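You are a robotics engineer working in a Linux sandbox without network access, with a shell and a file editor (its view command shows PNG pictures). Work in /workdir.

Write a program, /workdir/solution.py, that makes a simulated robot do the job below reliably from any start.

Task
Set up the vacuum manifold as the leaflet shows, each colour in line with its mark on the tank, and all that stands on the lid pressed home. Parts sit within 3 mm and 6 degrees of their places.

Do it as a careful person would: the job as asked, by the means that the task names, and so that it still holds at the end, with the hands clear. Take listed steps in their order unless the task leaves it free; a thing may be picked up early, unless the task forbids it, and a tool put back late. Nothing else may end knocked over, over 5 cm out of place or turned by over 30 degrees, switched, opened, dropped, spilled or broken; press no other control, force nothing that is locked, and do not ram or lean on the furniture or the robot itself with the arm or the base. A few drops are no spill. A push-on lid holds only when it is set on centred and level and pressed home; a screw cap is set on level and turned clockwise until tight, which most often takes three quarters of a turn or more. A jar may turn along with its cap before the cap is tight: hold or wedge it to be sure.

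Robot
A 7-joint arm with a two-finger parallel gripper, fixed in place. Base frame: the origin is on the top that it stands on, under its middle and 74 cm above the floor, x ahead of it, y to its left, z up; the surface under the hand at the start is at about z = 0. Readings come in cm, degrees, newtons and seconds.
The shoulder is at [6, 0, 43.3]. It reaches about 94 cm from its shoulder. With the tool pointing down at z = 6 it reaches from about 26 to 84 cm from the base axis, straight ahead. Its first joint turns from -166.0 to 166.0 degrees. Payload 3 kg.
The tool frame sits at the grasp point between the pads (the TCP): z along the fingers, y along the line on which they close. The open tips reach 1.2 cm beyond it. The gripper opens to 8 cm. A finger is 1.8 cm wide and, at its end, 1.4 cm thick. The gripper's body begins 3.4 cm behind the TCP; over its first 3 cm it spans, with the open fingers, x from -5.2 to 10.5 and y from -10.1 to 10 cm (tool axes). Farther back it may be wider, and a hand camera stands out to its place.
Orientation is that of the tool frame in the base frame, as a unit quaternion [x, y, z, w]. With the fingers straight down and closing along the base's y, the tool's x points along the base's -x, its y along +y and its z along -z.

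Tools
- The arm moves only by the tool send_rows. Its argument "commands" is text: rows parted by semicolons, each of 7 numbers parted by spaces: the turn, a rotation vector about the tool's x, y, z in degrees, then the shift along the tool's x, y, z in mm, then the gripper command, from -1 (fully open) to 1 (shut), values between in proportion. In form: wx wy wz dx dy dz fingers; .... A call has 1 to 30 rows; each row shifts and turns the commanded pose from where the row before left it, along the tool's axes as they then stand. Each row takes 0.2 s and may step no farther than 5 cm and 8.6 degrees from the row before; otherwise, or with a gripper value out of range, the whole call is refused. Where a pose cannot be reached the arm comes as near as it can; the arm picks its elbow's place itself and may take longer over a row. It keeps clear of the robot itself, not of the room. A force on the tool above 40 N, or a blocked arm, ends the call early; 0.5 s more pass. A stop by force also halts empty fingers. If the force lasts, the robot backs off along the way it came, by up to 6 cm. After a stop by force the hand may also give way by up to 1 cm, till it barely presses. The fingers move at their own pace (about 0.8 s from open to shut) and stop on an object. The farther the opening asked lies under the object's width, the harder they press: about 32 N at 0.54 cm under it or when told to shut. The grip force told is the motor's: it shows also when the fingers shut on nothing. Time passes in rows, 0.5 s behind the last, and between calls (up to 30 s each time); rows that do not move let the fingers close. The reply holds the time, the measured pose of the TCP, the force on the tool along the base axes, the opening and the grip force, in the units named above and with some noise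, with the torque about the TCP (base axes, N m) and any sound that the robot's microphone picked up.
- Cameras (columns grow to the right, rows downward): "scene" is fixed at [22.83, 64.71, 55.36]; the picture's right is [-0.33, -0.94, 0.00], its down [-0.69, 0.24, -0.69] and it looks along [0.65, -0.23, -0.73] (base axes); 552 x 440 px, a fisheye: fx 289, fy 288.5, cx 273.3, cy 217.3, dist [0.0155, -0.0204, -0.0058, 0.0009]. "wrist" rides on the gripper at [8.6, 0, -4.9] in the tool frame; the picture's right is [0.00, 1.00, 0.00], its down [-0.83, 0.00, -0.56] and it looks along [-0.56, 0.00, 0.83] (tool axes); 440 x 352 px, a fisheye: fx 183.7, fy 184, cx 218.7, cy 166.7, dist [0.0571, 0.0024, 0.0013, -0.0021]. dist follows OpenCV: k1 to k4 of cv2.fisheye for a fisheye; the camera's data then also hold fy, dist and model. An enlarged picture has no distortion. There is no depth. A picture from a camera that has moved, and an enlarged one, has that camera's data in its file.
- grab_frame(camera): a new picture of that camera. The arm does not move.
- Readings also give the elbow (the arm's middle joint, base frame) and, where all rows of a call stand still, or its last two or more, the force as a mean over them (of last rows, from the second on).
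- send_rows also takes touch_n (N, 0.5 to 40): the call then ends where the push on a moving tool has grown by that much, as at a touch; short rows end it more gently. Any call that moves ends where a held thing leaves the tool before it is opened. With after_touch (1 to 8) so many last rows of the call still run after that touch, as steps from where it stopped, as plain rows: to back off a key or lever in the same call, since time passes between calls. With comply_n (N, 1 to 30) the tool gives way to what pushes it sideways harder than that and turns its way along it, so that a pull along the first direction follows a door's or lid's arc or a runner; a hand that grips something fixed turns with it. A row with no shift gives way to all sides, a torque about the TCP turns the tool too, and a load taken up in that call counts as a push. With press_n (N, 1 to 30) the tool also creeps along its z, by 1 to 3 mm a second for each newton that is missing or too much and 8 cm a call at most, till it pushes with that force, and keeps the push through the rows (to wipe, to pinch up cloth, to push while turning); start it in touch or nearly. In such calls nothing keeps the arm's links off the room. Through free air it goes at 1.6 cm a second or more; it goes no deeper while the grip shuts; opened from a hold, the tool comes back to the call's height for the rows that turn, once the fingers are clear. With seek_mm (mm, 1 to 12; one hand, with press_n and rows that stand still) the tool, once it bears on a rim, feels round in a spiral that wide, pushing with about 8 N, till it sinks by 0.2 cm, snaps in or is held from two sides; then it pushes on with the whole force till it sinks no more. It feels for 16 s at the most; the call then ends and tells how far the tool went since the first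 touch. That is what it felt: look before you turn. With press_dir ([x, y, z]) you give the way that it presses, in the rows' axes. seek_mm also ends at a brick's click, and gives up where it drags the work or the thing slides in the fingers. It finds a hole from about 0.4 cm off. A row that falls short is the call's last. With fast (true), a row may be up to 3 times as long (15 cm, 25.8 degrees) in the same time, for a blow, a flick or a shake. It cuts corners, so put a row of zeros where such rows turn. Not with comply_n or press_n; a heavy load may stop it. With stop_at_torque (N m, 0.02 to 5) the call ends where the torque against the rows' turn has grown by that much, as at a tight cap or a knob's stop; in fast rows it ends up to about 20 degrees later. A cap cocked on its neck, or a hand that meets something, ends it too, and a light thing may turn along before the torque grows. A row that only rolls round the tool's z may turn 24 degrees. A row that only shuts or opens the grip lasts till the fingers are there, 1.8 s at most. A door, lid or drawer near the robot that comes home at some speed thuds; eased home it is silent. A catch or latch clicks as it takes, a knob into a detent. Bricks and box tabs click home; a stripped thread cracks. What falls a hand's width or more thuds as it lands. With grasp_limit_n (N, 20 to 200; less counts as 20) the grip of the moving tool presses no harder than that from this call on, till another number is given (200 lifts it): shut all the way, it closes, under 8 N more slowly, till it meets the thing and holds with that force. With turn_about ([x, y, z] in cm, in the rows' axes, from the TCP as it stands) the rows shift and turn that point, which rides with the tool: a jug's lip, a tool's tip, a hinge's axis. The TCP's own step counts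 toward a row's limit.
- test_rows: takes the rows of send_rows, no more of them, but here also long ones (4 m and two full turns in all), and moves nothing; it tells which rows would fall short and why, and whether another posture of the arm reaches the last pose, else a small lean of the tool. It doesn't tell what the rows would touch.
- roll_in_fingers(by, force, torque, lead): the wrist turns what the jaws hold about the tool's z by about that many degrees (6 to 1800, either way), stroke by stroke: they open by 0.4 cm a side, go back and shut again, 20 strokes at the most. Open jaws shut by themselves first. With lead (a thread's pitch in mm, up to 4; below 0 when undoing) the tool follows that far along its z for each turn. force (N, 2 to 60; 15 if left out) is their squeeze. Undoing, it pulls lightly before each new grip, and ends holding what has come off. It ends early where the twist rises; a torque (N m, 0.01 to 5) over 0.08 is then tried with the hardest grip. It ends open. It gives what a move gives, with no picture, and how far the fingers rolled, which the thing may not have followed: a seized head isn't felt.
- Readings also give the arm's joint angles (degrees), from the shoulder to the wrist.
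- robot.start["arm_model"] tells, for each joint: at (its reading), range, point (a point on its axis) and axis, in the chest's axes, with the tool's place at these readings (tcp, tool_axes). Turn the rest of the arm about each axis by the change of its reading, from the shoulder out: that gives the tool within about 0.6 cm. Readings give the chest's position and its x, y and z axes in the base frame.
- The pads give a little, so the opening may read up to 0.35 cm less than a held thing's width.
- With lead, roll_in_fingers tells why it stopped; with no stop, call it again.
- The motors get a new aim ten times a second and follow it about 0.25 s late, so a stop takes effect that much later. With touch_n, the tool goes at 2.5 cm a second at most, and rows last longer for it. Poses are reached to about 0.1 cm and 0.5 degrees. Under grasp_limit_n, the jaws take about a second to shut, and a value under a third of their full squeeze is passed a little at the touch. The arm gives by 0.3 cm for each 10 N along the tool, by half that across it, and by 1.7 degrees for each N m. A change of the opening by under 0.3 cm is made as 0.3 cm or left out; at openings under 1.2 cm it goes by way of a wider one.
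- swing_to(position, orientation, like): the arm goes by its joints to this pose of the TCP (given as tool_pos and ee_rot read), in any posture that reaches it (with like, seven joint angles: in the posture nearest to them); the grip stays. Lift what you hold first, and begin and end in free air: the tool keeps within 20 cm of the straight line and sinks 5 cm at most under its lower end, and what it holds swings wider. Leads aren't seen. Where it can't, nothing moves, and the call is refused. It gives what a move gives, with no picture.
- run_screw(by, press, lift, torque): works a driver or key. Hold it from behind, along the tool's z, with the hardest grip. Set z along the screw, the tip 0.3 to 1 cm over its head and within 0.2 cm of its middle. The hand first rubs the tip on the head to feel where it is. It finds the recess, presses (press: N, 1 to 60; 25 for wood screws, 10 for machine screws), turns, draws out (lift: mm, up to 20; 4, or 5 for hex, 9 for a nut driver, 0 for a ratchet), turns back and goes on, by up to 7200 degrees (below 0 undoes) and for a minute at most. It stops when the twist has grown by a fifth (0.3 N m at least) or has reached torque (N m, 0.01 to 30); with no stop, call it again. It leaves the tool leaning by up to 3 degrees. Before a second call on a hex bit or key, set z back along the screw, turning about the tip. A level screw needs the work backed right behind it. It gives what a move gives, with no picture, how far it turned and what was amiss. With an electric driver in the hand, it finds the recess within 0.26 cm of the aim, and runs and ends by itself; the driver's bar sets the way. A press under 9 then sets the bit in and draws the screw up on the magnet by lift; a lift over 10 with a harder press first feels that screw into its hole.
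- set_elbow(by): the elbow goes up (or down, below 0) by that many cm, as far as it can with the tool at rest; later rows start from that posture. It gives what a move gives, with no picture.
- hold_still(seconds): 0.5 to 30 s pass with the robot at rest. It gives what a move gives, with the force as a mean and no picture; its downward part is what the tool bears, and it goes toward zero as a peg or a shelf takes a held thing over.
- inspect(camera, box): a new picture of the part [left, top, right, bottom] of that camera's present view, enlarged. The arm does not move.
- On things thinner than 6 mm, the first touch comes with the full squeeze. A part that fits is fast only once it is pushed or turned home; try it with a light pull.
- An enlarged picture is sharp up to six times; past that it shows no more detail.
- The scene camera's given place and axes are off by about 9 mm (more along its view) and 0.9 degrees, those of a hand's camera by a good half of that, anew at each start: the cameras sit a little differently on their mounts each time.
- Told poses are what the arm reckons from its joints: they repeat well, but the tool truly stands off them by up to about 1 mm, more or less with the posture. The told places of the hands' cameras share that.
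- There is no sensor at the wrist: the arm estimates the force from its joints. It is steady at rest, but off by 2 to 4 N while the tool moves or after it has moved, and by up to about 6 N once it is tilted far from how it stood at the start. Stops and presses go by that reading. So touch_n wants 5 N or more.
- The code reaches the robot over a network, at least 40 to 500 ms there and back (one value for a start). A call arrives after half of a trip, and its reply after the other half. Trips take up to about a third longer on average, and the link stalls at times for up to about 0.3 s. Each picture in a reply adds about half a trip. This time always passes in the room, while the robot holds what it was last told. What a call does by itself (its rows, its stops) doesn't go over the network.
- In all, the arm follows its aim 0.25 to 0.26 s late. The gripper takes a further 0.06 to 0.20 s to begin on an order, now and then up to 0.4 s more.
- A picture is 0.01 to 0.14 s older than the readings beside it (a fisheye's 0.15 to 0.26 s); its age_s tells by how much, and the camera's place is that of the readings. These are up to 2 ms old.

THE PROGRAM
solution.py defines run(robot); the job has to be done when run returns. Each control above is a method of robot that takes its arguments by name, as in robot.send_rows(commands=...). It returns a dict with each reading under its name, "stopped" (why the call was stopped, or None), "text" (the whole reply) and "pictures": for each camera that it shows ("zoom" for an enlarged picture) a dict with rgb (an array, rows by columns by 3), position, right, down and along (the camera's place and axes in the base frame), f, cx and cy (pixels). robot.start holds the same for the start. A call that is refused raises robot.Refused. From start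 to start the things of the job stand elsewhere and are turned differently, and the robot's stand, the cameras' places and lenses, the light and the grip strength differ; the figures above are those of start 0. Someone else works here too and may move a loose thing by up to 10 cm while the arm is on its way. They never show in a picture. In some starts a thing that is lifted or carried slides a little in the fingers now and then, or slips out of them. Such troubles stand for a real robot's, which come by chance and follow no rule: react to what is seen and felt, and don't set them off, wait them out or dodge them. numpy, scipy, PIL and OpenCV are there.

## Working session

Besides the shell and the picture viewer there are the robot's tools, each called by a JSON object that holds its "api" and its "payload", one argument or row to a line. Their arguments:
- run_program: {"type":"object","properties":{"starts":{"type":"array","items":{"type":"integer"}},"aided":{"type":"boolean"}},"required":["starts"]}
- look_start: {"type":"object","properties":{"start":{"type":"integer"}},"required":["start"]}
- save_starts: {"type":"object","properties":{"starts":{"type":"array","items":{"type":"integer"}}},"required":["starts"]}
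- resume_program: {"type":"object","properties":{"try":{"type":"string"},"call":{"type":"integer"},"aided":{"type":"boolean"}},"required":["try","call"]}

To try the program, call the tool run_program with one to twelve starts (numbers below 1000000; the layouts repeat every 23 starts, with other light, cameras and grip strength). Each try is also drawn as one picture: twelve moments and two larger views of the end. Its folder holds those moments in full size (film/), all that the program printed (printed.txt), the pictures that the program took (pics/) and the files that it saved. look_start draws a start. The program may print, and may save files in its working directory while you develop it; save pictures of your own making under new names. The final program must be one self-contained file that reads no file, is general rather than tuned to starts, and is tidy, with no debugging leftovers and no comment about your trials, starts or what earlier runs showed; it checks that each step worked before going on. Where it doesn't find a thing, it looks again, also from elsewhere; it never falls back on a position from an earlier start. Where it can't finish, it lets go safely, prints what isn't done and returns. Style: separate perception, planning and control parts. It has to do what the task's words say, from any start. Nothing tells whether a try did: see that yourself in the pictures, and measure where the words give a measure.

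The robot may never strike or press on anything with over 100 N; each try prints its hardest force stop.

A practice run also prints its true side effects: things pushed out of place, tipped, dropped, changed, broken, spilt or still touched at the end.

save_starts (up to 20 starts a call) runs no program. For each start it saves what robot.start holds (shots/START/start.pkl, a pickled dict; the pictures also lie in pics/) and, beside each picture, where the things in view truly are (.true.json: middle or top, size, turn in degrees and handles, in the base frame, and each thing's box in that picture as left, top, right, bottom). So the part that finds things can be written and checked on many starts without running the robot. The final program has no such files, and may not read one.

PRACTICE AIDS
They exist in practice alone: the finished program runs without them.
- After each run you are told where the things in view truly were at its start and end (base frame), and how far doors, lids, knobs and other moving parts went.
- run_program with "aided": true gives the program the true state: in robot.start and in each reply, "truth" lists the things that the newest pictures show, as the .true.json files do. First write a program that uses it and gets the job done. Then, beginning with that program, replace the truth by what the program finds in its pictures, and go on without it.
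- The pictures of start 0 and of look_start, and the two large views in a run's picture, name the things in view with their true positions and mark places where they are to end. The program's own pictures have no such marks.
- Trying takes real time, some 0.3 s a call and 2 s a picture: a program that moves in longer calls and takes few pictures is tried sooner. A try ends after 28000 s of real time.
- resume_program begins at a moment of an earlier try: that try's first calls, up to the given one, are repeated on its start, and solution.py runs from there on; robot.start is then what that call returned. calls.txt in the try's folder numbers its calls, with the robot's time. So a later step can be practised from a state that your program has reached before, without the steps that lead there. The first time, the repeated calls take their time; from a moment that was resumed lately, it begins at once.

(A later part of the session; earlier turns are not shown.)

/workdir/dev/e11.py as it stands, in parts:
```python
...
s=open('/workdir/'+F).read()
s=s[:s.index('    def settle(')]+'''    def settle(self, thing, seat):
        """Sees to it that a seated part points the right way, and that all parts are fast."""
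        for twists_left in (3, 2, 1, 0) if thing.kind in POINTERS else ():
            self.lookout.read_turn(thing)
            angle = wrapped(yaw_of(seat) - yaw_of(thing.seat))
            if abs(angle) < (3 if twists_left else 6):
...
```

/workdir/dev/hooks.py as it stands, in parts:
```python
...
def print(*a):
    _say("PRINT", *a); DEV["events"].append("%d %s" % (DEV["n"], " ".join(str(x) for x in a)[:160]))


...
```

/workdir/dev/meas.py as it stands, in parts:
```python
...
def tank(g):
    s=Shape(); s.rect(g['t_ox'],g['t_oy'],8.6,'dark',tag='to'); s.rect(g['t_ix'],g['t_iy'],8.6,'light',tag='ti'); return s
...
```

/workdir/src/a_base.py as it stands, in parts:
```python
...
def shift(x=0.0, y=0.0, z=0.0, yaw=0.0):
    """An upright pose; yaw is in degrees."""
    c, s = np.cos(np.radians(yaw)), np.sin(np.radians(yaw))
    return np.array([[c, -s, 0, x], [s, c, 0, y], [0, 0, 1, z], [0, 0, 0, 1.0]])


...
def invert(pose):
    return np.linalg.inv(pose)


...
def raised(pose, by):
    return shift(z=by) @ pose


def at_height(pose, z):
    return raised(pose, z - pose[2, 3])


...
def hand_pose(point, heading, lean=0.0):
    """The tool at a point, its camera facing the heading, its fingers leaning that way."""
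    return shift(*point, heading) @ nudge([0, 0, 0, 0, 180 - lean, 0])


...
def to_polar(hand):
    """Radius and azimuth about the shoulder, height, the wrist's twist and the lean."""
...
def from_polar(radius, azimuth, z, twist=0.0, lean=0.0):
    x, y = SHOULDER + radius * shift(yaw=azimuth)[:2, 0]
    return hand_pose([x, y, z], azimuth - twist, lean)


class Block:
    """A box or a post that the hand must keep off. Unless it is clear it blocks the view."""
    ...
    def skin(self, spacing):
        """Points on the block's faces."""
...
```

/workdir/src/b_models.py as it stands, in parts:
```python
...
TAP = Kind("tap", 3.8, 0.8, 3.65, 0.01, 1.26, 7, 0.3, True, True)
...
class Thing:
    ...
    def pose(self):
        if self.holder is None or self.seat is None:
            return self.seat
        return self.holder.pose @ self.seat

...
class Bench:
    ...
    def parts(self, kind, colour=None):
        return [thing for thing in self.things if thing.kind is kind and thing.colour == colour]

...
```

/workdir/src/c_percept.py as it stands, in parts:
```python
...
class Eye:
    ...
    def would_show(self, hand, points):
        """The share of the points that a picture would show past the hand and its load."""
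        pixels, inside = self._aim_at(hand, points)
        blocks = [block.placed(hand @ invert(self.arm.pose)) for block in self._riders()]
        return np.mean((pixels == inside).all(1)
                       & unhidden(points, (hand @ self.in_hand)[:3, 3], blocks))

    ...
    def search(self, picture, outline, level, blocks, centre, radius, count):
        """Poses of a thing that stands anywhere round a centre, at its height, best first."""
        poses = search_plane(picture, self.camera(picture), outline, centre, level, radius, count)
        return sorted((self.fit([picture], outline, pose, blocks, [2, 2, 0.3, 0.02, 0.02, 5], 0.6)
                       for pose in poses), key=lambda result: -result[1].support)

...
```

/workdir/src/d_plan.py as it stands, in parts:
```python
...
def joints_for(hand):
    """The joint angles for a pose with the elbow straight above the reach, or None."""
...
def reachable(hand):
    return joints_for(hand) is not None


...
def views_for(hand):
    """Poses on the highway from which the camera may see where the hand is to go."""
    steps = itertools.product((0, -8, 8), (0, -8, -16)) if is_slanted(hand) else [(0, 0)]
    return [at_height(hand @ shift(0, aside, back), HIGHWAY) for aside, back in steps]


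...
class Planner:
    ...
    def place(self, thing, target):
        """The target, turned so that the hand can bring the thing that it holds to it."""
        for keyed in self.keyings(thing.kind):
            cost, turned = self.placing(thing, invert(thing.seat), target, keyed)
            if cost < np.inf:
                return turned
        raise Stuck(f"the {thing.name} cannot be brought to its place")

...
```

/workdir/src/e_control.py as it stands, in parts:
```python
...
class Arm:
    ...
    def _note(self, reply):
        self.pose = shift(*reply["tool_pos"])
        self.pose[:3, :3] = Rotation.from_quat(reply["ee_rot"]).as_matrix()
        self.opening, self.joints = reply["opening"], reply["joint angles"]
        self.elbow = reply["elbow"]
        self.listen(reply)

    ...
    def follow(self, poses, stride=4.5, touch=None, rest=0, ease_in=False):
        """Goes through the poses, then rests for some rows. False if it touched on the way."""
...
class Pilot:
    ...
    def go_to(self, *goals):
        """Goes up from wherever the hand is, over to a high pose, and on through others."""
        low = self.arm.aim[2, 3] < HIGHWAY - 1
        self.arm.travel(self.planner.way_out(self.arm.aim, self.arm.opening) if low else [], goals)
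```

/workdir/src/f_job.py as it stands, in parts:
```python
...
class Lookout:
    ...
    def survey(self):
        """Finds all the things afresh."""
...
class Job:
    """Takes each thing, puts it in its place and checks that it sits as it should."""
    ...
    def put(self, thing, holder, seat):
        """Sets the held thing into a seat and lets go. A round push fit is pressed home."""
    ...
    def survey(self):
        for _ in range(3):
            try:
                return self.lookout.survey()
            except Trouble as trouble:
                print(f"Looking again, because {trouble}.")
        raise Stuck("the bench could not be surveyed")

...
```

View /workdir/runs/039_start310/film.png

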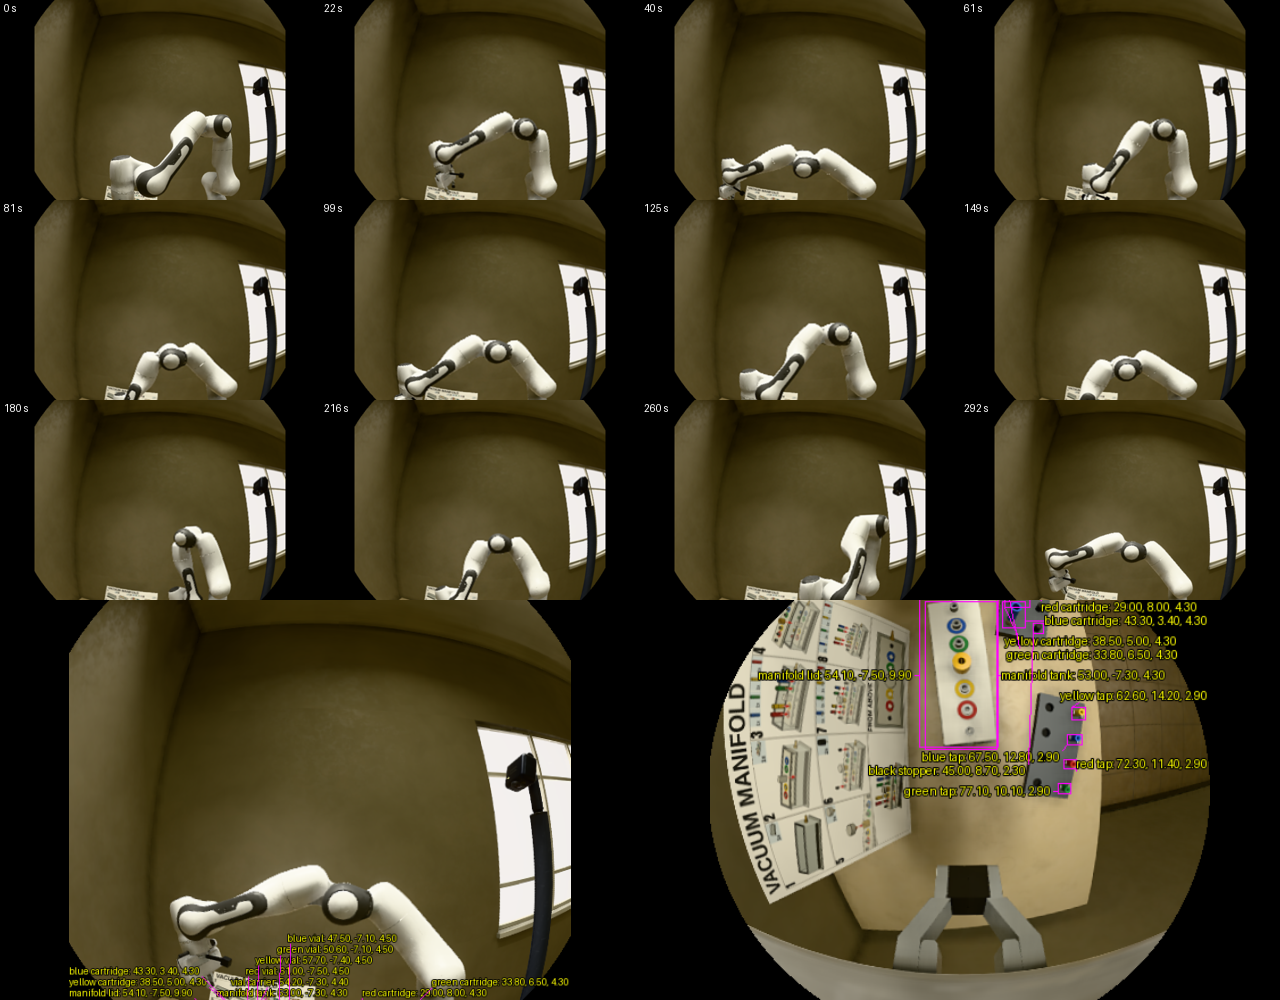

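View /workdir/runs/038_start310/film.png

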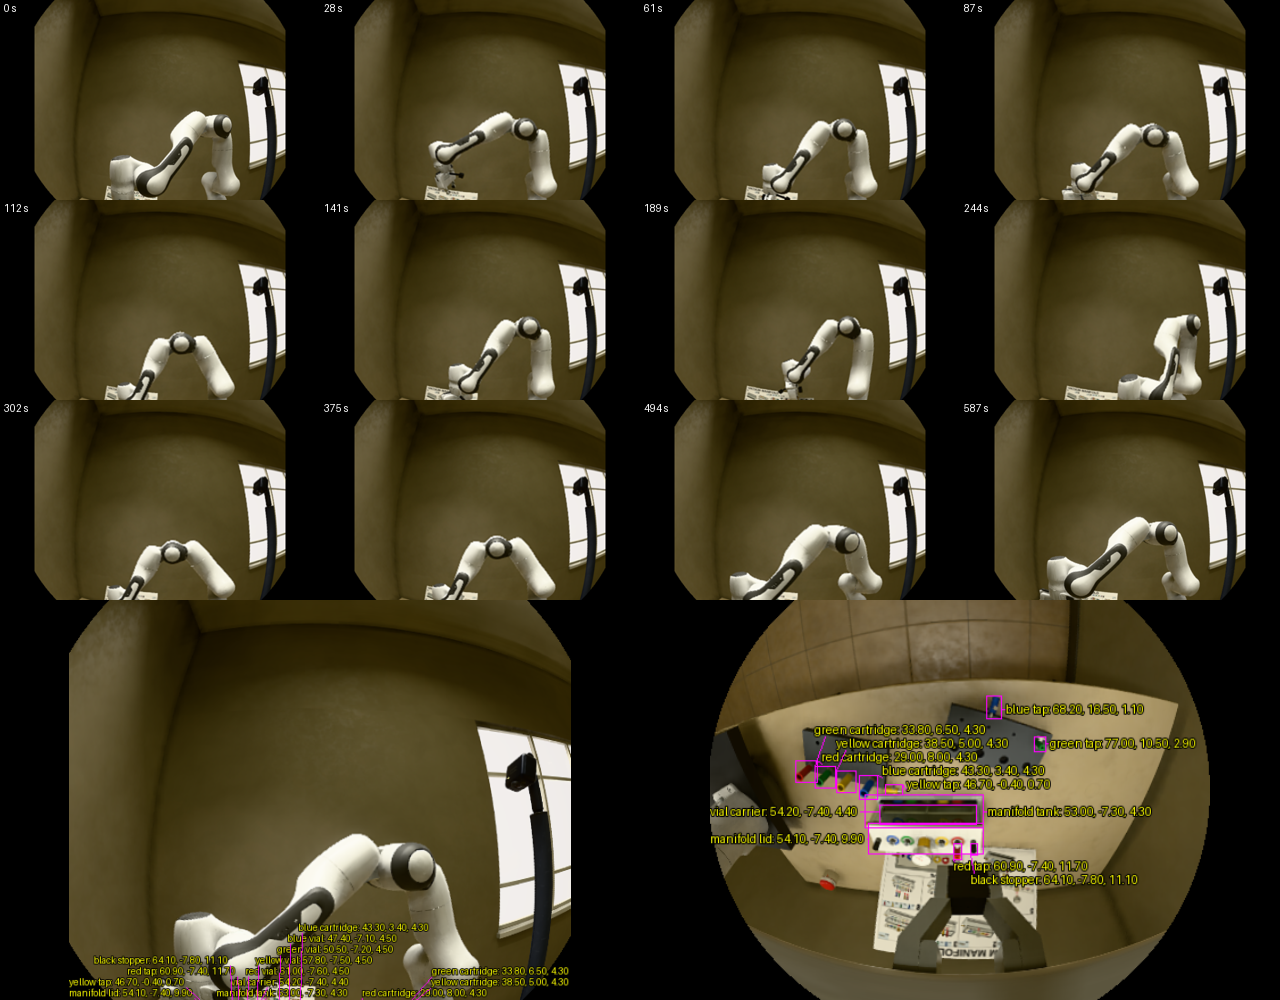

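```bash
cd /workdir; python3 - <<'EOF'
import glob,re,numpy as np
rows=[];fails=[]
for f in sorted(glob.glob('runs/0[23]*/log.txt')):
    L=open(f).read().split('\n')
    for i,l in enumerate(L):
        m=re.search(r'LOWERED (stopper|cartridge) True \[(.*?)\]',l)
        if not m: continue
        seq=[]
        for k in L[i+1:i+9]:
            mm=re.search(r"~ (\d+) (\[.*?\]) \[(.*?)\] F \[(.*?)\]",k)
            if mm: seq.append((int(mm[1]),'snap' in mm[2],'pop' in mm[2],float(mm[3].split(',')[2]),float(mm[4].split(',')[2])))
            elif 'EVENT' in k: continue
            else: break
        if not seq: continue
        sn=[s for s in seq if s[1]]
        if sn: rows.append((m[1],sn[0][0],sn[0][3],sn[0][4],any(s[2] for s in seq),f))
        else: fails.append((f,m[1],m[2],seq, [k for k in L[i+1:i+12] if 'PRINT' in k][:1]))
for kind in ('stopper','cartridge'):
    r=[x for x in rows if x[0]==kind]
    print(kind,len(r),'by press',{p:sum(x[1]==p for x in r) for p in (20,26,30,2)},'z pct',np.percentile([x[2] for x in r],[0,5,25,50,75,95,100]),'pops',[x[5] for x in r if x[4]])
for f in fails: print(f)
EOF
grep -l "pop" runs/*/events.txt | head -20; grep -h "pop" runs/*/log.txt | grep -v EVENT | cut -c1-170 | head -20
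```

```text
stopper 79 by press {20: 71, 26: 8, 30: 0, 2: 0} z pct [11.81  11.84  11.98  12.03  12.08  12.121 12.33 ] pops []
cartridge 22 by press {20: 22, 26: 0, 30: 0, 2: 0} z pct [18.2    18.2705 18.3    18.35   18.3875 18.4195 18.43  ] pops ['runs/024_start34/log.txt', 'runs/024_start42/log.txt', 'runs/024_start42/log.txt', 'runs/024_start47/log.txt']
('runs/024_start39/log.txt', 'cartridge', '-0.01  0.03  0.09', [(20, False, False, 18.32, 18.2), (2, False, False, 18.34, 2.6)], [])
('runs/024_start39/log.txt', 'cartridge', '-0.13  0.11  0.03', [(20, False, False, 18.31, 18.6), (2, False, False, 18.32, 1.4)], [])
('runs/024_start41/log.txt', 'cartridge', '-0.06 -0.    0.06', [(20, False, False, 18.32, 21.6), (2, False, False, 18.35, 2.9)], [])
('runs/024_start45/log.txt', 'cartridge', '-0.03  0.04  0.07', [(20, False, False, 18.26, 18.9), (2, False, False, 18.29, 2.3)], [])
('runs/024_start45/log.txt', 'cartridge', '0.02 0.06 0.04', [(20, False, False, 18.37, 17.8), (2, False, False, 18.39, 1.0)], ['[648 977] PRINT The manifold is set up.'])
('runs/024_start47/log.txt', 'cartridge', '-0.02 -0.05  0.1 ', [(20, False, False, 18.32, 22.4), (2, False, False, 18.35, 1.8)], [])
('runs/029_start38/log.txt', 'cartridge', '-0.01  0.03  0.  ', [(20, False, False, 18.44, 22.3), (2, False, False, 18.47, 2.6)], [])
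('runs/029_start38/log.txt', 'cartridge', '-0.02  0.04 -0.  ', [(20, False, False, 18.37, 21.0), (2, False, False, 18.38, 3.2)], [])
('runs/029_start38/log.txt', 'cartridge', '-0.04  0.06 -0.06', [(20, False, False, 18.39, 21.7), (2, False, False, 18.41, 2.8)], [])
('runs/029_start38/log.txt', 'cartridge', '-0.03  0.12 -0.07', [(20, False, False, 18.39, 20.8), (2, False, False, 18.41, 3.5)], ['[416 686] PRINT The manifold is set up.'])
('runs/029_start39/log.txt', 'cartridge', ' 0.06 -0.06 -0.04', [(20, False, False, 18.32, 19.5), (2, False, False, 18.34, 1.6)], [])
('runs/029_start39/log.txt', 'cartridge', ' 0.04 -0.01 -0.03', [(20, False, False, 18.34, 19.0), (2, False, False, 18.36, 2.0)], [])
('runs/029_start39/log.txt', 'cartridge', ' 0.08 -0.01 -0.05', [(20, False, False, 18.39, 20.5), (2, False, False, 18.42, 0.7)], [])
('runs/029_start39/log.txt', 'cartridge', ' 0.03  0.04 -0.1 ', [(20, False, False, 18.35, 21.0), (2, False, False, 18.37, 2.2)], ['[430 678] PRINT The manifold is set up.'])
('runs/029_start41/log.txt', 'cartridge', ' 0.01 -0.04 -0.  ', [(20, False, False, 18.43, 20.5), (2, False, False, 18.45, 0.4)], [])
('runs/029_start41/log.txt', 'cartridge', ' 0.06 -0.02 -0.03', [(20, False, False, 18.38, 21.4), (2, False, False, 18.4, 3.4)], [])
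('runs/029_start41/log.txt', 'cartridge', '-0.   -0.05 -0.  ', [(20, False, False, 18.44, 20.7), (2, False, False, 18.46, 0.8)], [])
('runs/029_start41/log.txt', 'cartridge', '-0.06 -0.02 -0.03', [(20, False, False, 18.37, 19.9), (2, False, False, 18.39, 1.2)], ['[395 672] PRINT The manifold is set up.'])
('runs/029_start43/log.txt', 'cartridge', ' 0.09 -0.07 -0.05', [(20, False, False, 18.26, 21.9), (2, False, False, 18.28, 2.3)], [])
('runs/029_start43/log.txt', 'cartridge', '-0.01 -0.1  -0.05', [(20, False, False, 18.6, 20.6), (2, False, False, 18.62, 0.6)], [])
('runs/029_start43/log.txt', 'cartridge', '-0.05 -0.08 -0.01', [(20, False, False, 18.39, 21.2), (2, False, False, 18.42, 0.5)], [])
('runs/029_start43/log.txt', 'cartridge', ' 0.05 -0.07 -0.04', [(20, False, False, 18.45, 19.1), (2, False, False, 18.47, 0.2)], ['[401 842] PRINT The manifold is set up.'])
('runs/029_start44/log.txt', 'cartridge', ' 0.02  0.06 -0.  ', [(20, False, False, 18.43, 22.3), (2, False, False, 18.44, 1.8)], [])
('runs/029_start44/log.txt', 'cartridge', '0.03 0.05 0.  ', [(20, False, False, 18.44, 21.4), (2, False, False, 18.46, 1.6)], [])
('runs/029_start44/log.txt', 'cartridge', '0.02 0.07 0.03', [(20, False, False, 18.46, 20.9), (2, False, False, 18.49, 0.3)], [])
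('runs/029_start44/log.txt', 'cartridge', ' 0.02  0.07 -0.04', [(20, False, False, 18.43, 21.4), (2, False, False, 18.45, 2.7)], ['[401 745] PRINT The manifold is set up.'])
('runs/029_start46/log.txt', 'cartridge', '0.03 0.05 0.  ', [(20, False, False, 18.33, 19.1), (2, False, False, 18.35, 2.1)], [])
('runs/029_start46/log.txt', 'cartridge', ' 0.04  0.   -0.03', [(20, False, False, 18.42, 21.0), (2, False, False, 18.45, 0.0)], [])
('runs/029_start46/log.txt', 'cartridge', ' 0.05  0.01 -0.  ', [(20, False, False, 18.42, 20.2), (2, False, False, 18.44, 2.4)], [])
('runs/029_start46/log.txt', 'cartridge', ' 0.03  0.01 -0.03', [(20, False, False, 18.4, 20.7), (2, False, False, 18.42, 2.3)], ['[403 762] PRINT The manifold is set up.'])
('runs/029_start48/log.txt', 'cartridge', ' 0.07 -0.02  0.02', [(20, False, False, 18.38, 20.6), (2, False, False, 18.41, 1.0)], [])
('runs/029_start48/log.txt', 'cartridge', ' 0.03 -0.02 -0.  ', [(20, False, False, 18.48, 22.2), (2, False, False, 18.49, 3.6)], [])
('runs/029_start48/log.txt', 'cartridge', ' 0.04 -0.03  0.  ', [(20, False, False, 18.34, 22.0), (2, False, False, 18.36, 1.3)], [])
('runs/029_start48/log.txt', 'cartridge', ' 0.05 -0.07 -0.07', [(20, False, False, 18.34, 21.3), (2, False, False, 18.37, -0.3)], ['[400 649] PRINT The manifold is set up.'])
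('runs/029_start49/log.txt', 'cartridge', ' 0.09  0.03 -0.05', [(20, False, False, 18.33, 19.9), (2, False, False, 18.35, 0.4)], [])
('runs/029_start49/log.txt', 'cartridge', '-0.    0.05 -0.03', [(20, False, False, 18.35, 22.3), (2, False, False, 18.37, 2.0)], [])
('runs/029_start49/log.txt', 'cartridge', ' 0.03  0.01 -0.03', [(20, False, False, 18.37, 19.9), (2, False, False, 18.39, 3.4)], [])
('runs/029_start49/log.txt', 'cartridge', ' 0.09  0.09 -0.07', [(20, False, False, 18.37, 21.3), (2, False, False, 18.39, 3.1)], ['[426 736] PRINT The manifold is set up.'])
('runs/029_start50/log.txt', 'cartridge', ' 0.11  0.16 -0.06', [(20, False, False, 18.25, 20.5), (2, False, False, 18.28, 1.4)], [])
('runs/029_start50/log.txt', 'cartridge', ' 0.06  0.06 -0.06', [(20, False, False, 18.33, 21.0), (2, False, False, 18.35, 1.7)], [])
('runs/029_start50/log.txt', 'cartridge', ' 0.07  0.14 -0.03', [(20, False, False, 18.34, 20.1), (2, False, False, 18.37, 2.7)], [])
('runs/029_start50/log.txt', 'cartridge', ' 0.01  0.   -0.06', [(20, False, False, 18.3, 20.6), (2, False, False, 18.32, 1.0)], ['[399 745] PRINT The manifold is set up.'])
('runs/029_start51/log.txt', 'cartridge', ' 0.07  0.03 -0.02', [(20, False, False, 18.33, 20.2), (2, False, False, 18.39, -0.9)], [])
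('runs/029_start51/log.txt', 'cartridge', ' 0.06  0.   -0.03', [(20, False, False, 18.42, 20.5), (2, False, False, 18.43, 1.3)], [])
('runs/029_start51/log.txt', 'cartridge', ' 0.01  0.02 -0.  ', [(20, False, False, 18.46, 20.3), (2, False, False, 18.48, 0.0)], [])
('runs/029_start51/log.txt', 'cartridge', ' 0.09  0.05 -0.06', [(20, False, False, 18.4, 19.9), (2, False, False, 18.42, 3.1)], ['[495 801] PRINT The manifold is set up.'])
('runs/031_start52/log.txt', 'cartridge', ' 0.04 -0.02 -0.09', [(20, False, False, 18.24, 20.6), (2, False, False, 18.26, 1.2)], [])
('runs/031_start52/log.txt', 'cartridge', '-0.02  0.01 -0.11', [(20, False, False, 18.27, 20.5), (2, False, False, 18.29, 1.3)], [])
('runs/031_start52/log.txt', 'cartridge', ' 0.11 -0.07 -0.08', [(20, False, False, 18.27, 21.7), (2, False, False, 18.3, 1.8)], [])
('runs/031_start52/log.txt', 'cartridge', ' 0.01 -0.02 -0.13', [(20, False, False, 18.27, 20.5), (2, False, False, 18.29, 1.5)], ['[417 697] PRINT The manifold is set up.'])
('runs/031_start53/log.txt', 'cartridge', ' 0.04 -0.05 -0.  ', [(20, False, False, 18.43, 22.4), (2, False, False, 18.45, 0.3)], [])
('runs/031_start53/log.txt', 'cartridge', ' 0.02 -0.    0.  ', [(20, False, False, 18.4, 22.5), (2, False, False, 18.42, 2.8)], [])
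('runs/031_start53/log.txt', 'cartridge', '-0.   -0.03 -0.  ', [(20, False, False, 18.35, 22.3), (2, False, False, 18.37, 3.9)], [])
('runs/031_start53/log.txt', 'cartridge', '0.02 0.01 0.03', [(20, False, False, 18.41, 20.3), (2, False, False, 18.43, 3.7)], ['[407 713] PRINT The manifold is set up.'])
('runs/031_start54/log.txt', 'cartridge', '-0.01 -0.04 -0.02', [(20, False, False, 18.3, 19.5), (2, False, False, 18.32, 2.2)], [])
('runs/031_start54/log.txt', 'cartridge', ' 0.04 -0.08 -0.01', [(20, False, False, 18.44, 18.9), (2, False, False, 18.46, 2.2)], [])
('runs/031_start54/log.txt', 'cartridge', ' 0.04 -0.02 -0.06', [(20, False, False, 18.27, 19.2), (2, False, False, 18.29, 0.2)], [])
('runs/031_start54/log.txt', 'cartridge', ' 0.02 -0.07 -0.07', [(20, False, False, 18.32, 19.6), (2, False, False, 18.35, -0.5)], ['[401 684] PRINT The manifold is set up.'])
('runs/031_start55/log.txt', 'cartridge', ' 0.2   0.02 -0.01', [(20, False, False, 18.31, 19.4), (2, False, False, 18.34, 3.2)], [])
('runs/031_start55/log.txt', 'cartridge', ' 0.04  0.05 -0.01', [(20, False, False, 18.35, 20.2), (2, False, False, 18.38, -0.1)], [])
('runs/031_start55/log.txt', 'cartridge', ' 0.05  0.01 -0.03', [(20, False, False, 18.39, 20.3), (2, False, False, 18.41, 1.4)], [])
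('runs/031_start55/log.txt', 'cartridge', ' 0.03  0.07 -0.02', [(20, False, False, 18.47, 20.3), (2, False, False, 18.49, 1.7)], ['[412 732] PRINT The manifold is set up.'])
('runs/031_start56/log.txt', 'cartridge', ' 0.11 -0.   -0.01', [(20, False, False, 18.35, 21.3), (2, False, False, 18.37, 1.0)], [])
('runs/031_start56/log.txt', 'cartridge', ' 0.13 -0.01 -0.03', [(20, False, False, 18.43, 19.9), (2, False, False, 18.45, 1.3)], [])
('runs/031_start56/log.txt', 'cartridge', ' 0.01  0.02 -0.03', [(20, False, False, 18.44, 20.6), (2, False, False, 18.46, 0.0)], [])
('runs/031_start56/log.txt', 'cartridge', ' 0.11  0.06 -0.03', [(20, False, False, 18.37, 19.7), (2, False, False, 18.4, 0.5)], ['[402 740] PRINT The manifold is set up.'])
('runs/031_start57/log.txt', 'cartridge', ' 0.06 -0.01 -0.05', [(20, False, False, 18.3, 20.2), (2, False, False, 18.32, 1.5)], [])
('runs/031_start57/log.txt', 'cartridge', ' 0.03 -0.03 -0.05', [(20, False, False, 18.31, 21.5), (2, False, False, 18.33, 2.6)], [])
('runs/031_start57/log.txt', 'cartridge', ' 0.06 -0.05 -0.03', [(20, False, False, 18.6, 22.3), (2, False, False, 18.63, 1.1)], [])
('runs/031_start57/log.txt', 'cartridge', ' 0.08 -0.   -0.04', [(20, False, False, 18.36, 21.9), (2, False, False, 18.39, 2.5)], ['[439 924] PRINT The manifold is set up.'])
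('runs/031_start58/log.txt', 'cartridge', ' 0.1  -0.06  0.01', [(20, False, False, 18.36, 20.1), (2, False, False, 18.38, 2.0)], [])
('runs/031_start58/log.txt', 'cartridge', ' 0.04 -0.02 -0.03', [(20, False, False, 18.39, 20.0), (2, False, False, 18.41, 2.0)], [])
('runs/031_start58/log.txt', 'cartridge', ' 0.06  0.01 -0.01', [(20, False, False, 18.36, 19.3), (2, False, False, 18.38, 1.6)], [])
('runs/031_start58/log.txt', 'cartridge', ' 0.02 -0.03 -0.16', [(20, False, False, 18.22, 20.8), (2, False, False, 18.24, -0.8)], ['[399 666] PRINT The manifold is set up.'])
('runs/031_start60/log.txt', 'cartridge', ' 0.02 -0.03 -0.06', [(20, False, False, 18.3, 20.8), (2, False, False, 18.32, 1.7)], [])
('runs/031_start60/log.txt', 'cartridge', ' 0.08 -0.12 -0.07', [(20, False, False, 18.28, 22.3), (2, False, False, 18.3, 3.1)], [])
('runs/031_start60/log.txt', 'cartridge', ' 0.01 -0.03 -0.06', [(20, False, False, 18.29, 20.4), (2, False, False, 18.31, 1.4)], [])
('runs/031_start60/log.txt', 'cartridge', ' 0.05 -0.1  -0.1 ', [(20, False, False, 18.32, 19.1), (2, False, False, 18.36, 1.5)], ['[414 765] PRINT The manifold is set up.'])
('runs/031_start62/log.txt', 'cartridge', ' 0.11 -0.02 -0.05', [(20, False, False, 18.32, 19.8), (2, False, False, 18.36, 1.8)], [])
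('runs/031_start62/log.txt', 'cartridge', '0.01 0.01 0.01', [(20, False, False, 18.37, 20.5), (2, False, False, 18.4, -0.5)], [])
('runs/031_start62/log.txt', 'cartridge', ' 0.13 -0.05  0.02', [(20, False, False, 18.42, 20.0), (2, False, False, 18.43, 2.1)], [])
('runs/031_start62/log.txt', 'cartridge', ' 0.05 -0.03 -0.03', [(20, False, False, 18.45, 22.3), (2, False, False, 18.47, 2.0)], ['[420 733] PRINT The manifold is set up.'])
('runs/031_start63/log.txt', 'cartridge', ' 0.15  0.   -0.05', [(20, False, False, 18.31, 20.9), (2, False, False, 18.33, 1.6)], [])
('runs/031_start63/log.txt', 'cartridge', ' 0.02 -0.06 -0.06', [(20, False, False, 18.36, 20.1), (2, False, False, 18.38, 3.4)], [])
('runs/031_start63/log.txt', 'cartridge', ' 0.04 -0.02 -0.04', [(20, False, False, 18.4, 19.7), (2, False, False, 18.43, 1.9)], [])
('runs/031_start63/log.txt', 'cartridge', ' 0.09 -0.05 -0.06', [(20, False, False, 18.4, 19.9), (2, False, False, 18.43, 0.7)], ['[402 742] PRINT The manifold is set up.'])
('runs/034_start18/log.txt', 'cartridge', ' 0.02 -0.03 -0.02', [(20, False, False, 18.39, 20.9), (2, False, False, 18.42, 1.1)], [])
('runs/034_start2/log.txt', 'stopper', ' 0.01 -0.01 -0.09', [(20, False, False, 12.1, 20.2), (2, False, False, 12.1, 2.2)], ['[240 511] PRINT Trying again, because it slipped out of the fingers.'])
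('runs/034_start4/log.txt', 'cartridge', ' 0.1  -0.01 -0.07', [(20, False, False, 18.35, 19.7), (2, False, False, 18.37, 3.1)], [])
('runs/034_start9/log.txt', 'stopper', ' 0.05 -0.02 -0.11', [(20, False, False, 12.12, 20.8), (26, False, False, 12.08, 27.0), (30, False, False, 11.9, 31.5), (2, False, False, 11.92, 2.8)], ['[218 432] PRINT Trying again, because the stopper did not go in.'])
('runs/034_start9/log.txt', 'stopper', ' 0.02  0.02 -0.06', [(20, False, False, 11.9, 20.1), (26, False, False, 11.88, 26.9), (30, False, False, 11.88, 33.1), (2, False, False, 11.9, 1.8)], ['[232 452] PRINT Trying again, because the stopper did not go in.'])
('runs/034_start9/log.txt', 'stopper', '0.   0.01 0.01', [(20, False, False, 11.86, 21.4), (26, False, False, 11.86, 27.9), (30, False, False, 11.85, 33.9), (2, False, False, 11.86, 1.2)], ['[246 472] PRINT Trying again, because the stopper did not go in.'])
('runs/034_start9/log.txt', 'stopper', ' 0.01  0.02 -0.  ', [(20, False, False, 11.82, 22.7), (26, False, False, 11.82, 29.7), (30, False, False, 11.82, 31.0), (2, False, False, 11.83, 2.8)], ['[260 492] PRINT Trying again, because the stopper did not go in.'])
('runs/034_start9/log.txt', 'stopper', '0.01 0.   0.09', [(20, False, False, 11.85, 20.2), (26, False, False, 11.84, 29.4), (30, False, False, 11.84, 30.3), (2, False, False, 11.85, 2.7)], ['[274 512] PRINT Trying again, because the stopper did not go in.'])
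('runs/034_start9/log.txt', 'stopper', '0.06 0.01 0.15', [(20, False, False, 11.87, 21.4), (26, False, False, 11.86, 25.9), (30, False, False, 11.85, 32.9), (2, False, False, 11.85, 2.4)], ['[288 533] PRINT Trying again, because the stopper did not go in.'])
('runs/034_start9/log.txt', 'stopper', '0.03 0.   0.03', [(20, False, False, 11.83, 21.2), (26, False, False, 11.83, 28.2), (30, False, False, 11.82, 31.9), (2, False, False, 11.83, 1.2)], ['[302 553] PRINT Trying again, because the stopper did not go in.'])
('runs/034_start9/log.txt', 'stopper', ' 0.03 -0.   -0.  ', [(20, False, False, 12.25, 20.8), (26, False, False, 12.22, 26.2), (30, False, False, 11.84, 28.4), (2, False, False, 11.86, 3.5)], ['[358 673] PRINT Trying again, because the stopper did not go in.'])
('runs/034_start9/log.txt', 'stopper', ' 0.25  0.04 -0.29', [(20, False, False, 14.88, -0.6), (26, False, False, 11.71, 8.9), (30, False, False, 11.63, 30.9), (2, False, False, 11.68, 2.9)], ['[475 850] PRINT Trying again, because the stopper did not go in.'])
('runs/034_start9/log.txt', 'cartridge', '-0.07 -0.01 -0.12', [(20, False, False, 18.94, 20.0), (26, False, False, 18.9, 26.5), (30, False, False, 18.72, 29.0), (2, False, False, 18.51, 2.2)], ['[1234 2449] PRINT Trying again, because the yellow cartridge did not go in.'])
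('runs/034_start9/log.txt', 'cartridge', '0.04 0.02 0.01', [(20, False, False, 19.05, 20.3), (26, False, False, 19.03, 26.6), (30, False, False, 18.56, 25.1), (2, False, False, 18.55, 2.2)], ['[1247 2472] PRINT Trying again, because the yellow cartridge did not go in.'])
('runs/034_start9/log.txt', 'cartridge', '0.05 0.4  0.03', [(20, False, False, 18.38, 21.1), (26, False, False, 18.35, 25.7), (30, False, False, 17.98, 28.7), (2, False, False, 18.06, 1.4)], ['[1415 2759] PRINT Trying again, because the green cartridge did not go in.'])
('runs/034_start9/log.txt', 'cartridge', ' 0.04  0.25 -0.13', [(20, False, False, 17.96, 20.0), (26, False, False, 17.95, 26.7), (30, False, False, 17.66, 27.9), (2, False, False, 17.69, 1.3)], ['[1454 2811] PRINT Trying again, because the green cartridge did not go in.'])
('runs/034_start9/log.txt', 'cartridge', '-0.05  0.44 -0.18', [(20, False, False, 17.63, 21.1), (26, False, False, 17.61, 25.9), (30, False, False, 17.48, 28.6), (2, False, False, 17.48, 2.1)], ['[1480 2848] PRINT Trying again, because the green cartridge did not go in.'])
('runs/034_start9/log.txt', 'cartridge', ' 0.14 -0.   -0.  ', [(20, False, False, 17.53, 19.8), (26, False, False, 17.51, 27.1), (30, False, False, 17.33, 30.3), (2, False, False, 17.35, 1.5)], ['[1494 2869] PRINT Trying again, because the green cartridge did not go in.'])
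('runs/034_start9/log.txt', 'cartridge', '-0.04  0.36  0.03', [(20, False, False, 17.34, 22.5), (26, False, False, 17.27, 26.5), (30, False, False, 17.14, 30.9), (2, False, False, 17.2, 1.5)], ['[1543 2933] PRINT Trying again, because the green cartridge did not go in.'])
('runs/035_start18/log.txt', 'cartridge', ' 0.04 -0.1  -0.09', [(20, False, False, 18.36, 20.9), (2, False, False, 18.36, 1.4)], [])
('runs/036_start3/log.txt', 'cartridge', ' 0.13  0.07 -0.01', [(20, False, False, 18.36, 20.3), (2, False, False, 18.38, 0.9)], [])
('runs/037_start15/log.txt', 'cartridge', ' 0.08  0.03 -0.09', [(20, False, False, 18.42, 20.2), (2, False, False, 18.44, 2.1)], [])
('runs/037_start19/log.txt', 'cartridge', '-0.02  0.04  0.01', [(20, False, False, 18.45, 19.3), (2, False, False, 18.47, 1.7)], [])
('runs/037_start6/log.txt', 'cartridge', ' 0.03 -0.04 -0.02', [(20, False, False, 18.33, 20.0), (2, False, False, 18.36, 1.5)], [])
('runs/039_start303/log.txt', 'cartridge', ' 0.09  0.07 -0.06', [(20, False, False, 18.23, 20.5), (2, False, False, 18.25, 1.5)], [])
('runs/039_start303/log.txt', 'cartridge', ' 0.04  0.05 -0.06', [(20, False, False, 18.32, 21.2), (2, False, False, 18.34, 1.8)], [])
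('runs/039_start303/log.txt', 'cartridge', ' 0.02  0.03 -0.05', [(20, False, False, 18.36, 20.1), (2, False, False, 18.38, 2.3)], [])
('runs/039_start303/log.txt', 'cartridge', ' 0.    0.04 -0.06', [(20, False, False, 18.4, 20.9), (2, False, False, 18.42, 1.2)], ['[415 704] PRINT The manifold is set up.'])
runs/014_start13/events.txt
runs/014_start14/events.txt
runs/014_start5/events.txt
runs/018_start34/events.txt
runs/018_start39/events.txt
runs/024_start34/events.txt
runs/024_start39/events.txt
runs/024_start42/events.txt
runs/024_start43/events.txt
runs/024_start46/events.txt
runs/024_start47/events.txt
[363 545]       ~  ['heard: pop'] [54.13, 29.48, 13.48] F [2.6, -1.9, 2.0] op 1.23
[369 554]       ~  ['heard: pop'] [54.15, 29.52, 13.42] F [0.9, -0.5, 2.5] op 1.18
[375 563]       ~  ['heard: pop'] [54.08, 29.43, 13.46] F [1.0, 0.0, 2.4] op 1.23
[391 581]       ~  ['heard: pop'] [54.15, 29.46, 13.57] F [2.6, 0.1, 3.4] op 1.18
[398 592]       ~  ['heard: pop'] [54.08, 29.43, 13.46] F [0.8, 0.8, 1.3] op 1.22
[355 623]       ~  ['heard: pop'] [37.94, -47.83, 13.52] F [-0.2, 0.2, -2.8] op 1.23
[392 679]       ~  ['heard: pop'] [35.89, -45.31, 13.51] F [1.2, -1.4, -0.1] op 1.23
[431 738]       ~  ['heard: pop'] [31.32, -39.66, 13.54] F [-0.3, -1.7, -1.5] op 1.22
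[447 760]       ~  ['heard: pop'] [31.31, -39.63, 13.52] F [1.4, -2.5, -0.9] op 1.23
[496 829]       ~  ['heard: pop'] [29.24, -37.13, 13.61] F [0.9, -0.8, -0.6] op 1.17
[388 648]       ~  ['heard: pop'] [56.87, 29.72, 13.54] F [-1.3, 2.2, 0.7] op 1.22
[404 668]       ~  ['heard: pop'] [56.87, 29.75, 13.53] F [-0.7, 2.3, 1.0] op 1.22
[489 781]       ~  ['heard: pop'] [54.04, 27.97, 13.51] F [0.7, 1.9, -0.3] op 1.22
[525 843]       ~  ['heard: pop'] [48.01, 24.26, 13.48] F [-2.5, 2.2, 0.1] op 1.18
[531 852]       ~  ['heard: pop'] [47.99, 24.23, 13.64] F [-0.2, 1.8, -0.8] op 1.18
[537 863]       ~  ['heard: pop'] [47.88, 24.22, 13.37] F [-2.4, 3.5, 0.2] op 1.22
[543 874]       ~  ['heard: pop'] [47.98, 24.22, 13.48] F [-4.0, 4.4, -1.0] op 1.22
[549 884]       ~  ['heard: pop'] [47.84, 24.2, 13.33] F [-3.8, 5.3, -1.2] op 1.18
[563 903]       ~  ['heard: pop'] [48.09, 24.24, 13.59] F [-1.7, 0.3, 1.5] op 1.22
[602 975]       ~  ['heard: pop'] [45.43, 22.8, 13.63] F [-0.3, 0.1, 0.0] op 1.26
```

```bash
cd /workdir; sed -n 195,331p runs/038_start310/calls.txt | awk '{printf "%s %s %s | ", $1,$2,substr($4,1,5)}'; echo; ls runs/038_start310/pics | grep png | tail -62 | cut -c1-3 | tr '\n' ' '
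```

```text
195 326.2 inspe | 196 326.4 inspe | 197 328.5 send_ | 198 328.6 inspe | 199 328.8 inspe | 200 329.9 send_ | 201 332.1 send_ | 202 333.9 send_ | 203 335.5 send_ | 204 336.5 send_ | 205 338.2 send_ | 206 340.9 send_ | 207 345.3 send_ | 208 345.3 inspe | 209 348.8 send_ | 210 350.0 send_ | 211 350.0 inspe | 212 352.7 send_ | 213 353.5 send_ | 214 356.3 send_ | 215 356.3 inspe | 216 356.5 inspe | 217 358.8 send_ | 218 358.9 inspe | 219 359.1 inspe | 220 360.2 send_ | 221 362.2 send_ | 222 363.1 send_ | 223 364.9 send_ | 224 365.9 send_ | 225 367.9 send_ | 226 367.9 inspe | 227 368.2 inspe | 228 370.8 send_ | 229 370.9 inspe | 230 372.6 send_ | 231 374.4 send_ | 232 375.3 send_ | 233 377.1 send_ | 234 378.1 send_ | 235 379.4 send_ | 236 380.4 send_ | 237 382.4 send_ | 238 382.5 inspe | 239 382.7 inspe | 240 385.1 send_ | 241 385.2 inspe | 242 386.9 send_ | 243 389.6 send_ | 244 391.4 send_ | 245 393.0 send_ | 246 394.4 send_ | 247 397.3 send_ | 248 401.0 send_ | 249 401.1 inspe | 250 404.6 send_ | 251 405.6 send_ | 252 405.6 inspe | 253 408.1 send_ | 254 412.1 send_ | 255 412.2 inspe | 256 418.2 send_ | 257 418.3 inspe | 258 422.6 send_ | 259 422.7 inspe | 260 423.5 inspe | 261 424.0 inspe | 262 424.8 inspe | 263 425.4 inspe | 264 430.9 send_ | 265 430.9 inspe | 266 431.9 send_ | 267 438.1 send_ | 268 438.2 inspe | 269 443.0 send_ | 270 448.9 send_ | 271 449.0 inspe | 272 455.1 send_ | 273 455.1 inspe | 274 468.5 swing | 275 472.7 send_ | 276 472.8 inspe | 277 476.2 send_ | 278 481.8 send_ | 279 484.8 send_ | 280 488.1 send_ | 281 488.2 inspe | 282 494.0 send_ | 283 494.1 inspe | 284 495.8 swing | 285 500.2 send_ | 286 500.2 grab_ | 287 500.9 inspe | 288 504.5 send_ | 289 504.6 inspe | 290 506.1 swing | 291 511.9 send_ | 292 511.9 inspe | 293 513.7 swing | 294 518.1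 send_ | 295 518.1 grab_ | 296 518.7 inspe | 297 522.4 send_ | 298 522.5 inspe | 299 524.0 swing | 300 530.0 send_ | 301 530.0 inspe | 302 531.8 swing | 303 536.2 send_ | 304 536.2 grab_ | 305 536.9 inspe | 306 540.6 send_ | 307 540.6 inspe | 308 542.1 swing | 309 548.1 send_ | 310 548.2 inspe | 311 549.9 swing | 312 554.2 send_ | 313 554.3 grab_ | 314 554.8 inspe | 315 555.0 inspe | 316 558.6 send_ | 317 558.7 inspe | 318 560.1 swing | 319 565.9 send_ | 320 566.0 inspe | 321 567.6 swing | 322 572.0 send_ | 323 572.1 grab_ | 324 572.5 inspe | 325 576.2 send_ | 326 576.3 inspe | 327 577.7 swing | 328 583.5 send_ | 329 583.6 inspe | 330 585.3 swing | 331 587.0 send_ | 
191 200 204 207 208 210 211 221 224 230 231 233 234 244 247 252 253 255 256 263 264 266 276 277 279 288 291 294 297 299 300 301 302 303 305 308 312 314 318 323 326 329 330 332 335 338 339 342 345 348 349 351 354 358 359 360 362 365 368 369 371 375 
```

```bash
cd /workdir; sed -n 236,243p runs/037_start15/calls.txt; sed -n 257,264p runs/037_start19/calls.txt; grep -c . runs/037_start15/calls.txt; grep -h "^\[23[3-9] " runs/037_start15/log.txt | grep -v "fit " | cut -c1-250;  grep -h "^\[2[56][0-9] " runs/037_start19/log.txt | grep -v "fit " | head -8| cut -c1-250; cat dev/x_lie.py | head -70
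```

```text
236 552.4 s send_rows
237 555.7 s send_rows
238 557.3 s send_rows
239 564.9 s send_rows
240 566.4 s send_rows
241 567.9 s send_rows
242 569.3 s send_rows
243 570.6 s send_rows
257 524.9 s send_rows
258 528.1 s send_rows
259 529.3 s send_rows
260 537.3 s send_rows
261 539.0 s send_rows
262 540.1 s send_rows
263 541.1 s send_rows
264 542.2 s send_rows
362
[237 556] EVENT   PUT toppled blue tap into lid lean 75
[239 565]       ~  ['out of reach, approached as far as the arm can: row 22 (row 22: joint 2, 5, 7 at its end (1 is at the shoulder); short by 3.6 cm and 0.0 degrees)'] [6.34, 40.07, 27.07] F [-0.6, -1.6, -2.1] op 1.2
[239 565] EVENT out of reach, approached as far as the arm can: row 22 (row 22: joint  [24.1, 98.4, 76.3, 158.9, -163.5, 157.1, 118.9]
[239 565] PRINT Trying again, because the arm fell short of its aim.
[239 565] EVENT   PUT toppled blue tap into lid lean 75
[252 502] EVENT   FOUND blue tap [ 52.71 -21.71   1.27] went [0.43 7.36] tilt 111 calls 11 err (array([-0.31, -0.19, -0.27]), 111)
[252 502] GRASP blue tap [  50.02  -23.8     1.68 -135.88  -36.14] ways 14 14
[258 528] EVENT   PUT toppled blue tap into lid lean 75
[261 539]       ~  ['out of reach, approached as far as the arm can: row 5 (row 5: joint 5, 6 at its end (1 is at the shoulder); short by 2.3 cm and 0.0 degrees)'] [31.64, -13.26, 27.06] F [0.4, 1.3, 1.1] op 1.2
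[261 539] EVENT out of reach, approached as far as the arm can: row 5 (row 5: joint 5, [-95.7, -66.9, 122.9, 146.5, 162.8, -33.0, -44.7]
[261 539] PRINT Trying again, because the arm fell short of its aim.
[261 539] EVENT   PUT toppled blue tap into lid lean 75
[262 540]       ~  ['out of reach, approached as far as the arm can: row 1 (row 1: joint 5, 6 at its end (1 is at the shoulder); short by 2.3 cm and 0.0 degrees)'] [31.54, -13.41, 29.26] F [0.7, -0.8, -1.6] op 1.2


_rng = np.random.default_rng(int(time.time() * 1000) % 100000)
SLIP = dict(armed=None, mode=None)
KINDS_TO_DROP = ["tap", "tap", "tap", "cartridge"]; N_DROPS = 3; CAP = 210

@wrap(Job, "put")
def _(old, self, thing, holder, seat):
    if not SLIP["armed"]: 
        if thing.toppled: event("  PUT toppled", thing.name, "into", holder.name, "lean %.0f" % (180 - tilt_of(thing.seat)))
        return old(self, thing, holder, seat)
    SLIP["armed"] = None; arm = self.arm
    o = (self.origin[0].pose @ self.origin[1])[:3, 3]; t = (holder.pose @ seat)[:3, 3]
    for _ in range(300):
        p = o + np.r_[_rng.normal(size=2) * 2.0, 0] + (t - o) * _rng.uniform(0, .6) * (_rng.random() < .6)
        hand = shift(*(p - arm.aim[:3, 3])[:2]) @ at_height(arm.aim, thing.kind.grip + _rng.uniform(7, 12))
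        if abs(apply(invert(self.bench.tank.pose), p)[1]) > 8 and reachable(hand) and clearance(apply(hand, hand_skin(3, thing.blocks(thing.seat))), self.bench.blocks()) > 1: break
    d = np.r_[(t - o)[:2] / np.linalg.norm((t - o)[:2]), 0] @ shift(yaw=_rng.uniform(-70, 70))[:3, :3] * _rng.uniform(.3, 1.5)
    hand = at_height(hand, max(hand[2, 3], _rng.uniform(12, 24))); first = shift(*-2 * d) @ hand
    self.pilot.go_to(at_height(first, HIGHWAY), first)
    g = arm.gripped; arm.set_fingers(thing.kind.width + 0.6); arm.follow([shift(*2 * d + [0, 0, 1]) @ hand], stride=np.linalg.norm(d) * 1.1, rest=8); arm.follow([raised(arm.aim, 4)], rest=5); arm.open_to(0); arm.gripped = g
    event("SLIP", thing.name, "at", hand[:3, 3]); SLIP["cap"] = DEV["n"] + CAP; arm._check_grip()

@wrap(Pilot, "go_to")
def _(old, self, *goals):
    if SLIP.get("cap") and DEV["n"] > SLIP["cap"]:
        SLIP["cap"] = None; raise Stuck("call cap")
    return old(self, *goals)

@wrap(Planner, "relay")
def _(old, self, part, target):
    g, end = old(self, part, target); hand = invert(part.resting_frame()) @ part.pose @ g.hand
    event("  RELAY", part.name, "phi %.0f lean %.0f op %.1f" % (wrapped(2 * heading_of(hand)) / 2, to_polar(part.pose @ g.hand)[4], g.opening), "to", end[:2, 3])
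    return g, end

def where(thing):
    T = DEV["truth"]; T = T["things"] if isinstance(T, dict) else T
    return [(t["centre"], t["tilt"], t["yaw"]) for t in T if thing.name in t["name"]]

@wrap(Lookout, "find_fallen")
def _(old, self, thing):
    n = DEV["n"]; before = apply(thing.pose, CENTRES[thing.kind.name])
    old(self, thing); t = true_of(thing); c = apply(thing.pose, CENTRES[thing.kind.name])
    event("  FOUND", thing.name, c, "went", (c - before)[:2], "tilt %.0f" % tilt_of(thing.pose), "calls", DEV["n"] - n, "err", t and (np.array(t["centre"]) - c, t["tilt"]))

def _slip_run(self):
    self.lookout.survey()
    steps = leaflet_steps(self.bench); drops = []
    for name in _rng.permutation(KINDS_TO_DROP)[:N_DROPS]:
        c = [s.thing for s in steps if s.thing.kind.name == name and s.thing not in drops]; drops.append(c[_rng.integers(len(c))])
    needed = drops + [s.holder for s in steps if s.thing in drops] + [self.bench.carrier, self.bench.lid]
    for thing, holder, seat in steps:
        if thing not in needed or holder.kind and holder.root() is not self.bench.tank: continue
        SLIP["armed"] = tried = thing in drops
        try:
            self.carry_out(thing, holder, seat); SLIP["cap"] = None
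            if tried: event("RECOVERED", thing.name)
        except Exception as e:
            SLIP["cap"] = None
            if not isinstance(e, (Stuck, Trouble)): DEV['events'].append(traceback.format_exc()[-500:])
            event("GAVE UP", thing.name, e, where(thing)); SLIP["armed"] = None
            self.arm.knocks = 0; self.snaps_due = self.arm.snaps
            try: self.withdraw()
            except (Stuck, Trouble) as e: event("withdraw", e)
            if not thing.small: break
            if thing.holder is None and thing.pose[2, 3] > 4: thing.put(None); self.bench.things.remove(thing)
    self.withdraw()
Job.run = _slip_run
```

```bash
cd /workdir; export OMP_NUM_THREADS=1; grep -h "END tank" runs/037_start15/log.txt runs/037_start19/log.txt; cat > dev/x_sw.py <<'EOF'

def run(robot):
    import builtins
    np.set_printoptions(precision=1, suppress=True, linewidth=200)
    job = Job(robot); arm, bench = job.arm, job.bench
    job.lookout.survey()
    bench.lid.put(bench.tank.pose @ shift(z=8.0), bench.tank)
    tap = bench.parts(TAP, "blue")[0]
    az = to_polar(bench.tank.pose)[1]
    start = from_polar(54.06, 102.29, 27, -21.72, -36.06) if az > 30 else from_polar(50.02, -23.8, 27, -135.88, -36.14)
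    for lean in (75, -75):
        job.pilot.go_to(start)
        tap.holder, tap.seat = arm, invert(hand_pose([0, 0, 3.4], 180 * (lean < 0), lean))
        try: target = job.planner.place(tap, bench.lid.pose @ shift(6.8, 0, 1.9))
        except Stuck: builtins.print(lean, "no place"); continue
        home = target @ invert(tap.seat)
        region = Block(raised(target, .8), [7, 7, 1])
        view = max(views_for(home), key=lambda view: reachable(view) * job.eye.would_show(view, region.skin(2.0)))
        builtins.print(lean, "home", to_polar(home), joints_for(home), "view", to_polar(view), joints_for(view), joints_for(at_height(view, 36)), "from", arm.joints)
        arm.follow([at_height(arm.aim, 36)])
        def sw(pose):
            j = joints_for(pose)
            if j is None: builtins.print("   no joints", to_polar(pose)); return False
            try:
                r = robot.swing_to(position=pose[:3, 3].tolist(), like=j.tolist(), orientation=Rotation.from_matrix(pose[:3, :3]).as_quat().tolist())
            except robot.Refused as e:
                builtins.print("   refused", to_polar(pose), j, str(e)[:300]); return False
            arm._note(r); arm.aim = arm.pose; builtins.print("   ok", to_polar(pose), j, arm.joints); return True
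        if not sw(at_height(view, 36)):
            p = to_polar(view)
            sw(from_polar(np.clip(p[0], 40, 60), p[1], 40, p[3], p[4] / 2)) 
            sw(at_height(view, 36)) or sw(view)
        try: arm.follow([view]); arm.follow([at_height(home, 27), raised(home, 6)]); builtins.print("   at", arm.joints); arm.follow([at_height(arm.aim, 36)])
        except Trouble as e: builtins.print(e, arm.joints)
        sw(from_polar(50, az, 40, 0, 0))
EOF
cat src/a_base.py src/b_models.py src/c_percept.py src/d_plan.py src/e_control.py src/f_job.py dev/x_sw.py > solution.py
```

```text
[362 878] END tank [19.04 53.62 -0.  ] -96.7
[359 769] END tank [ 42.11 -33.15  -0.02] 133.9
```

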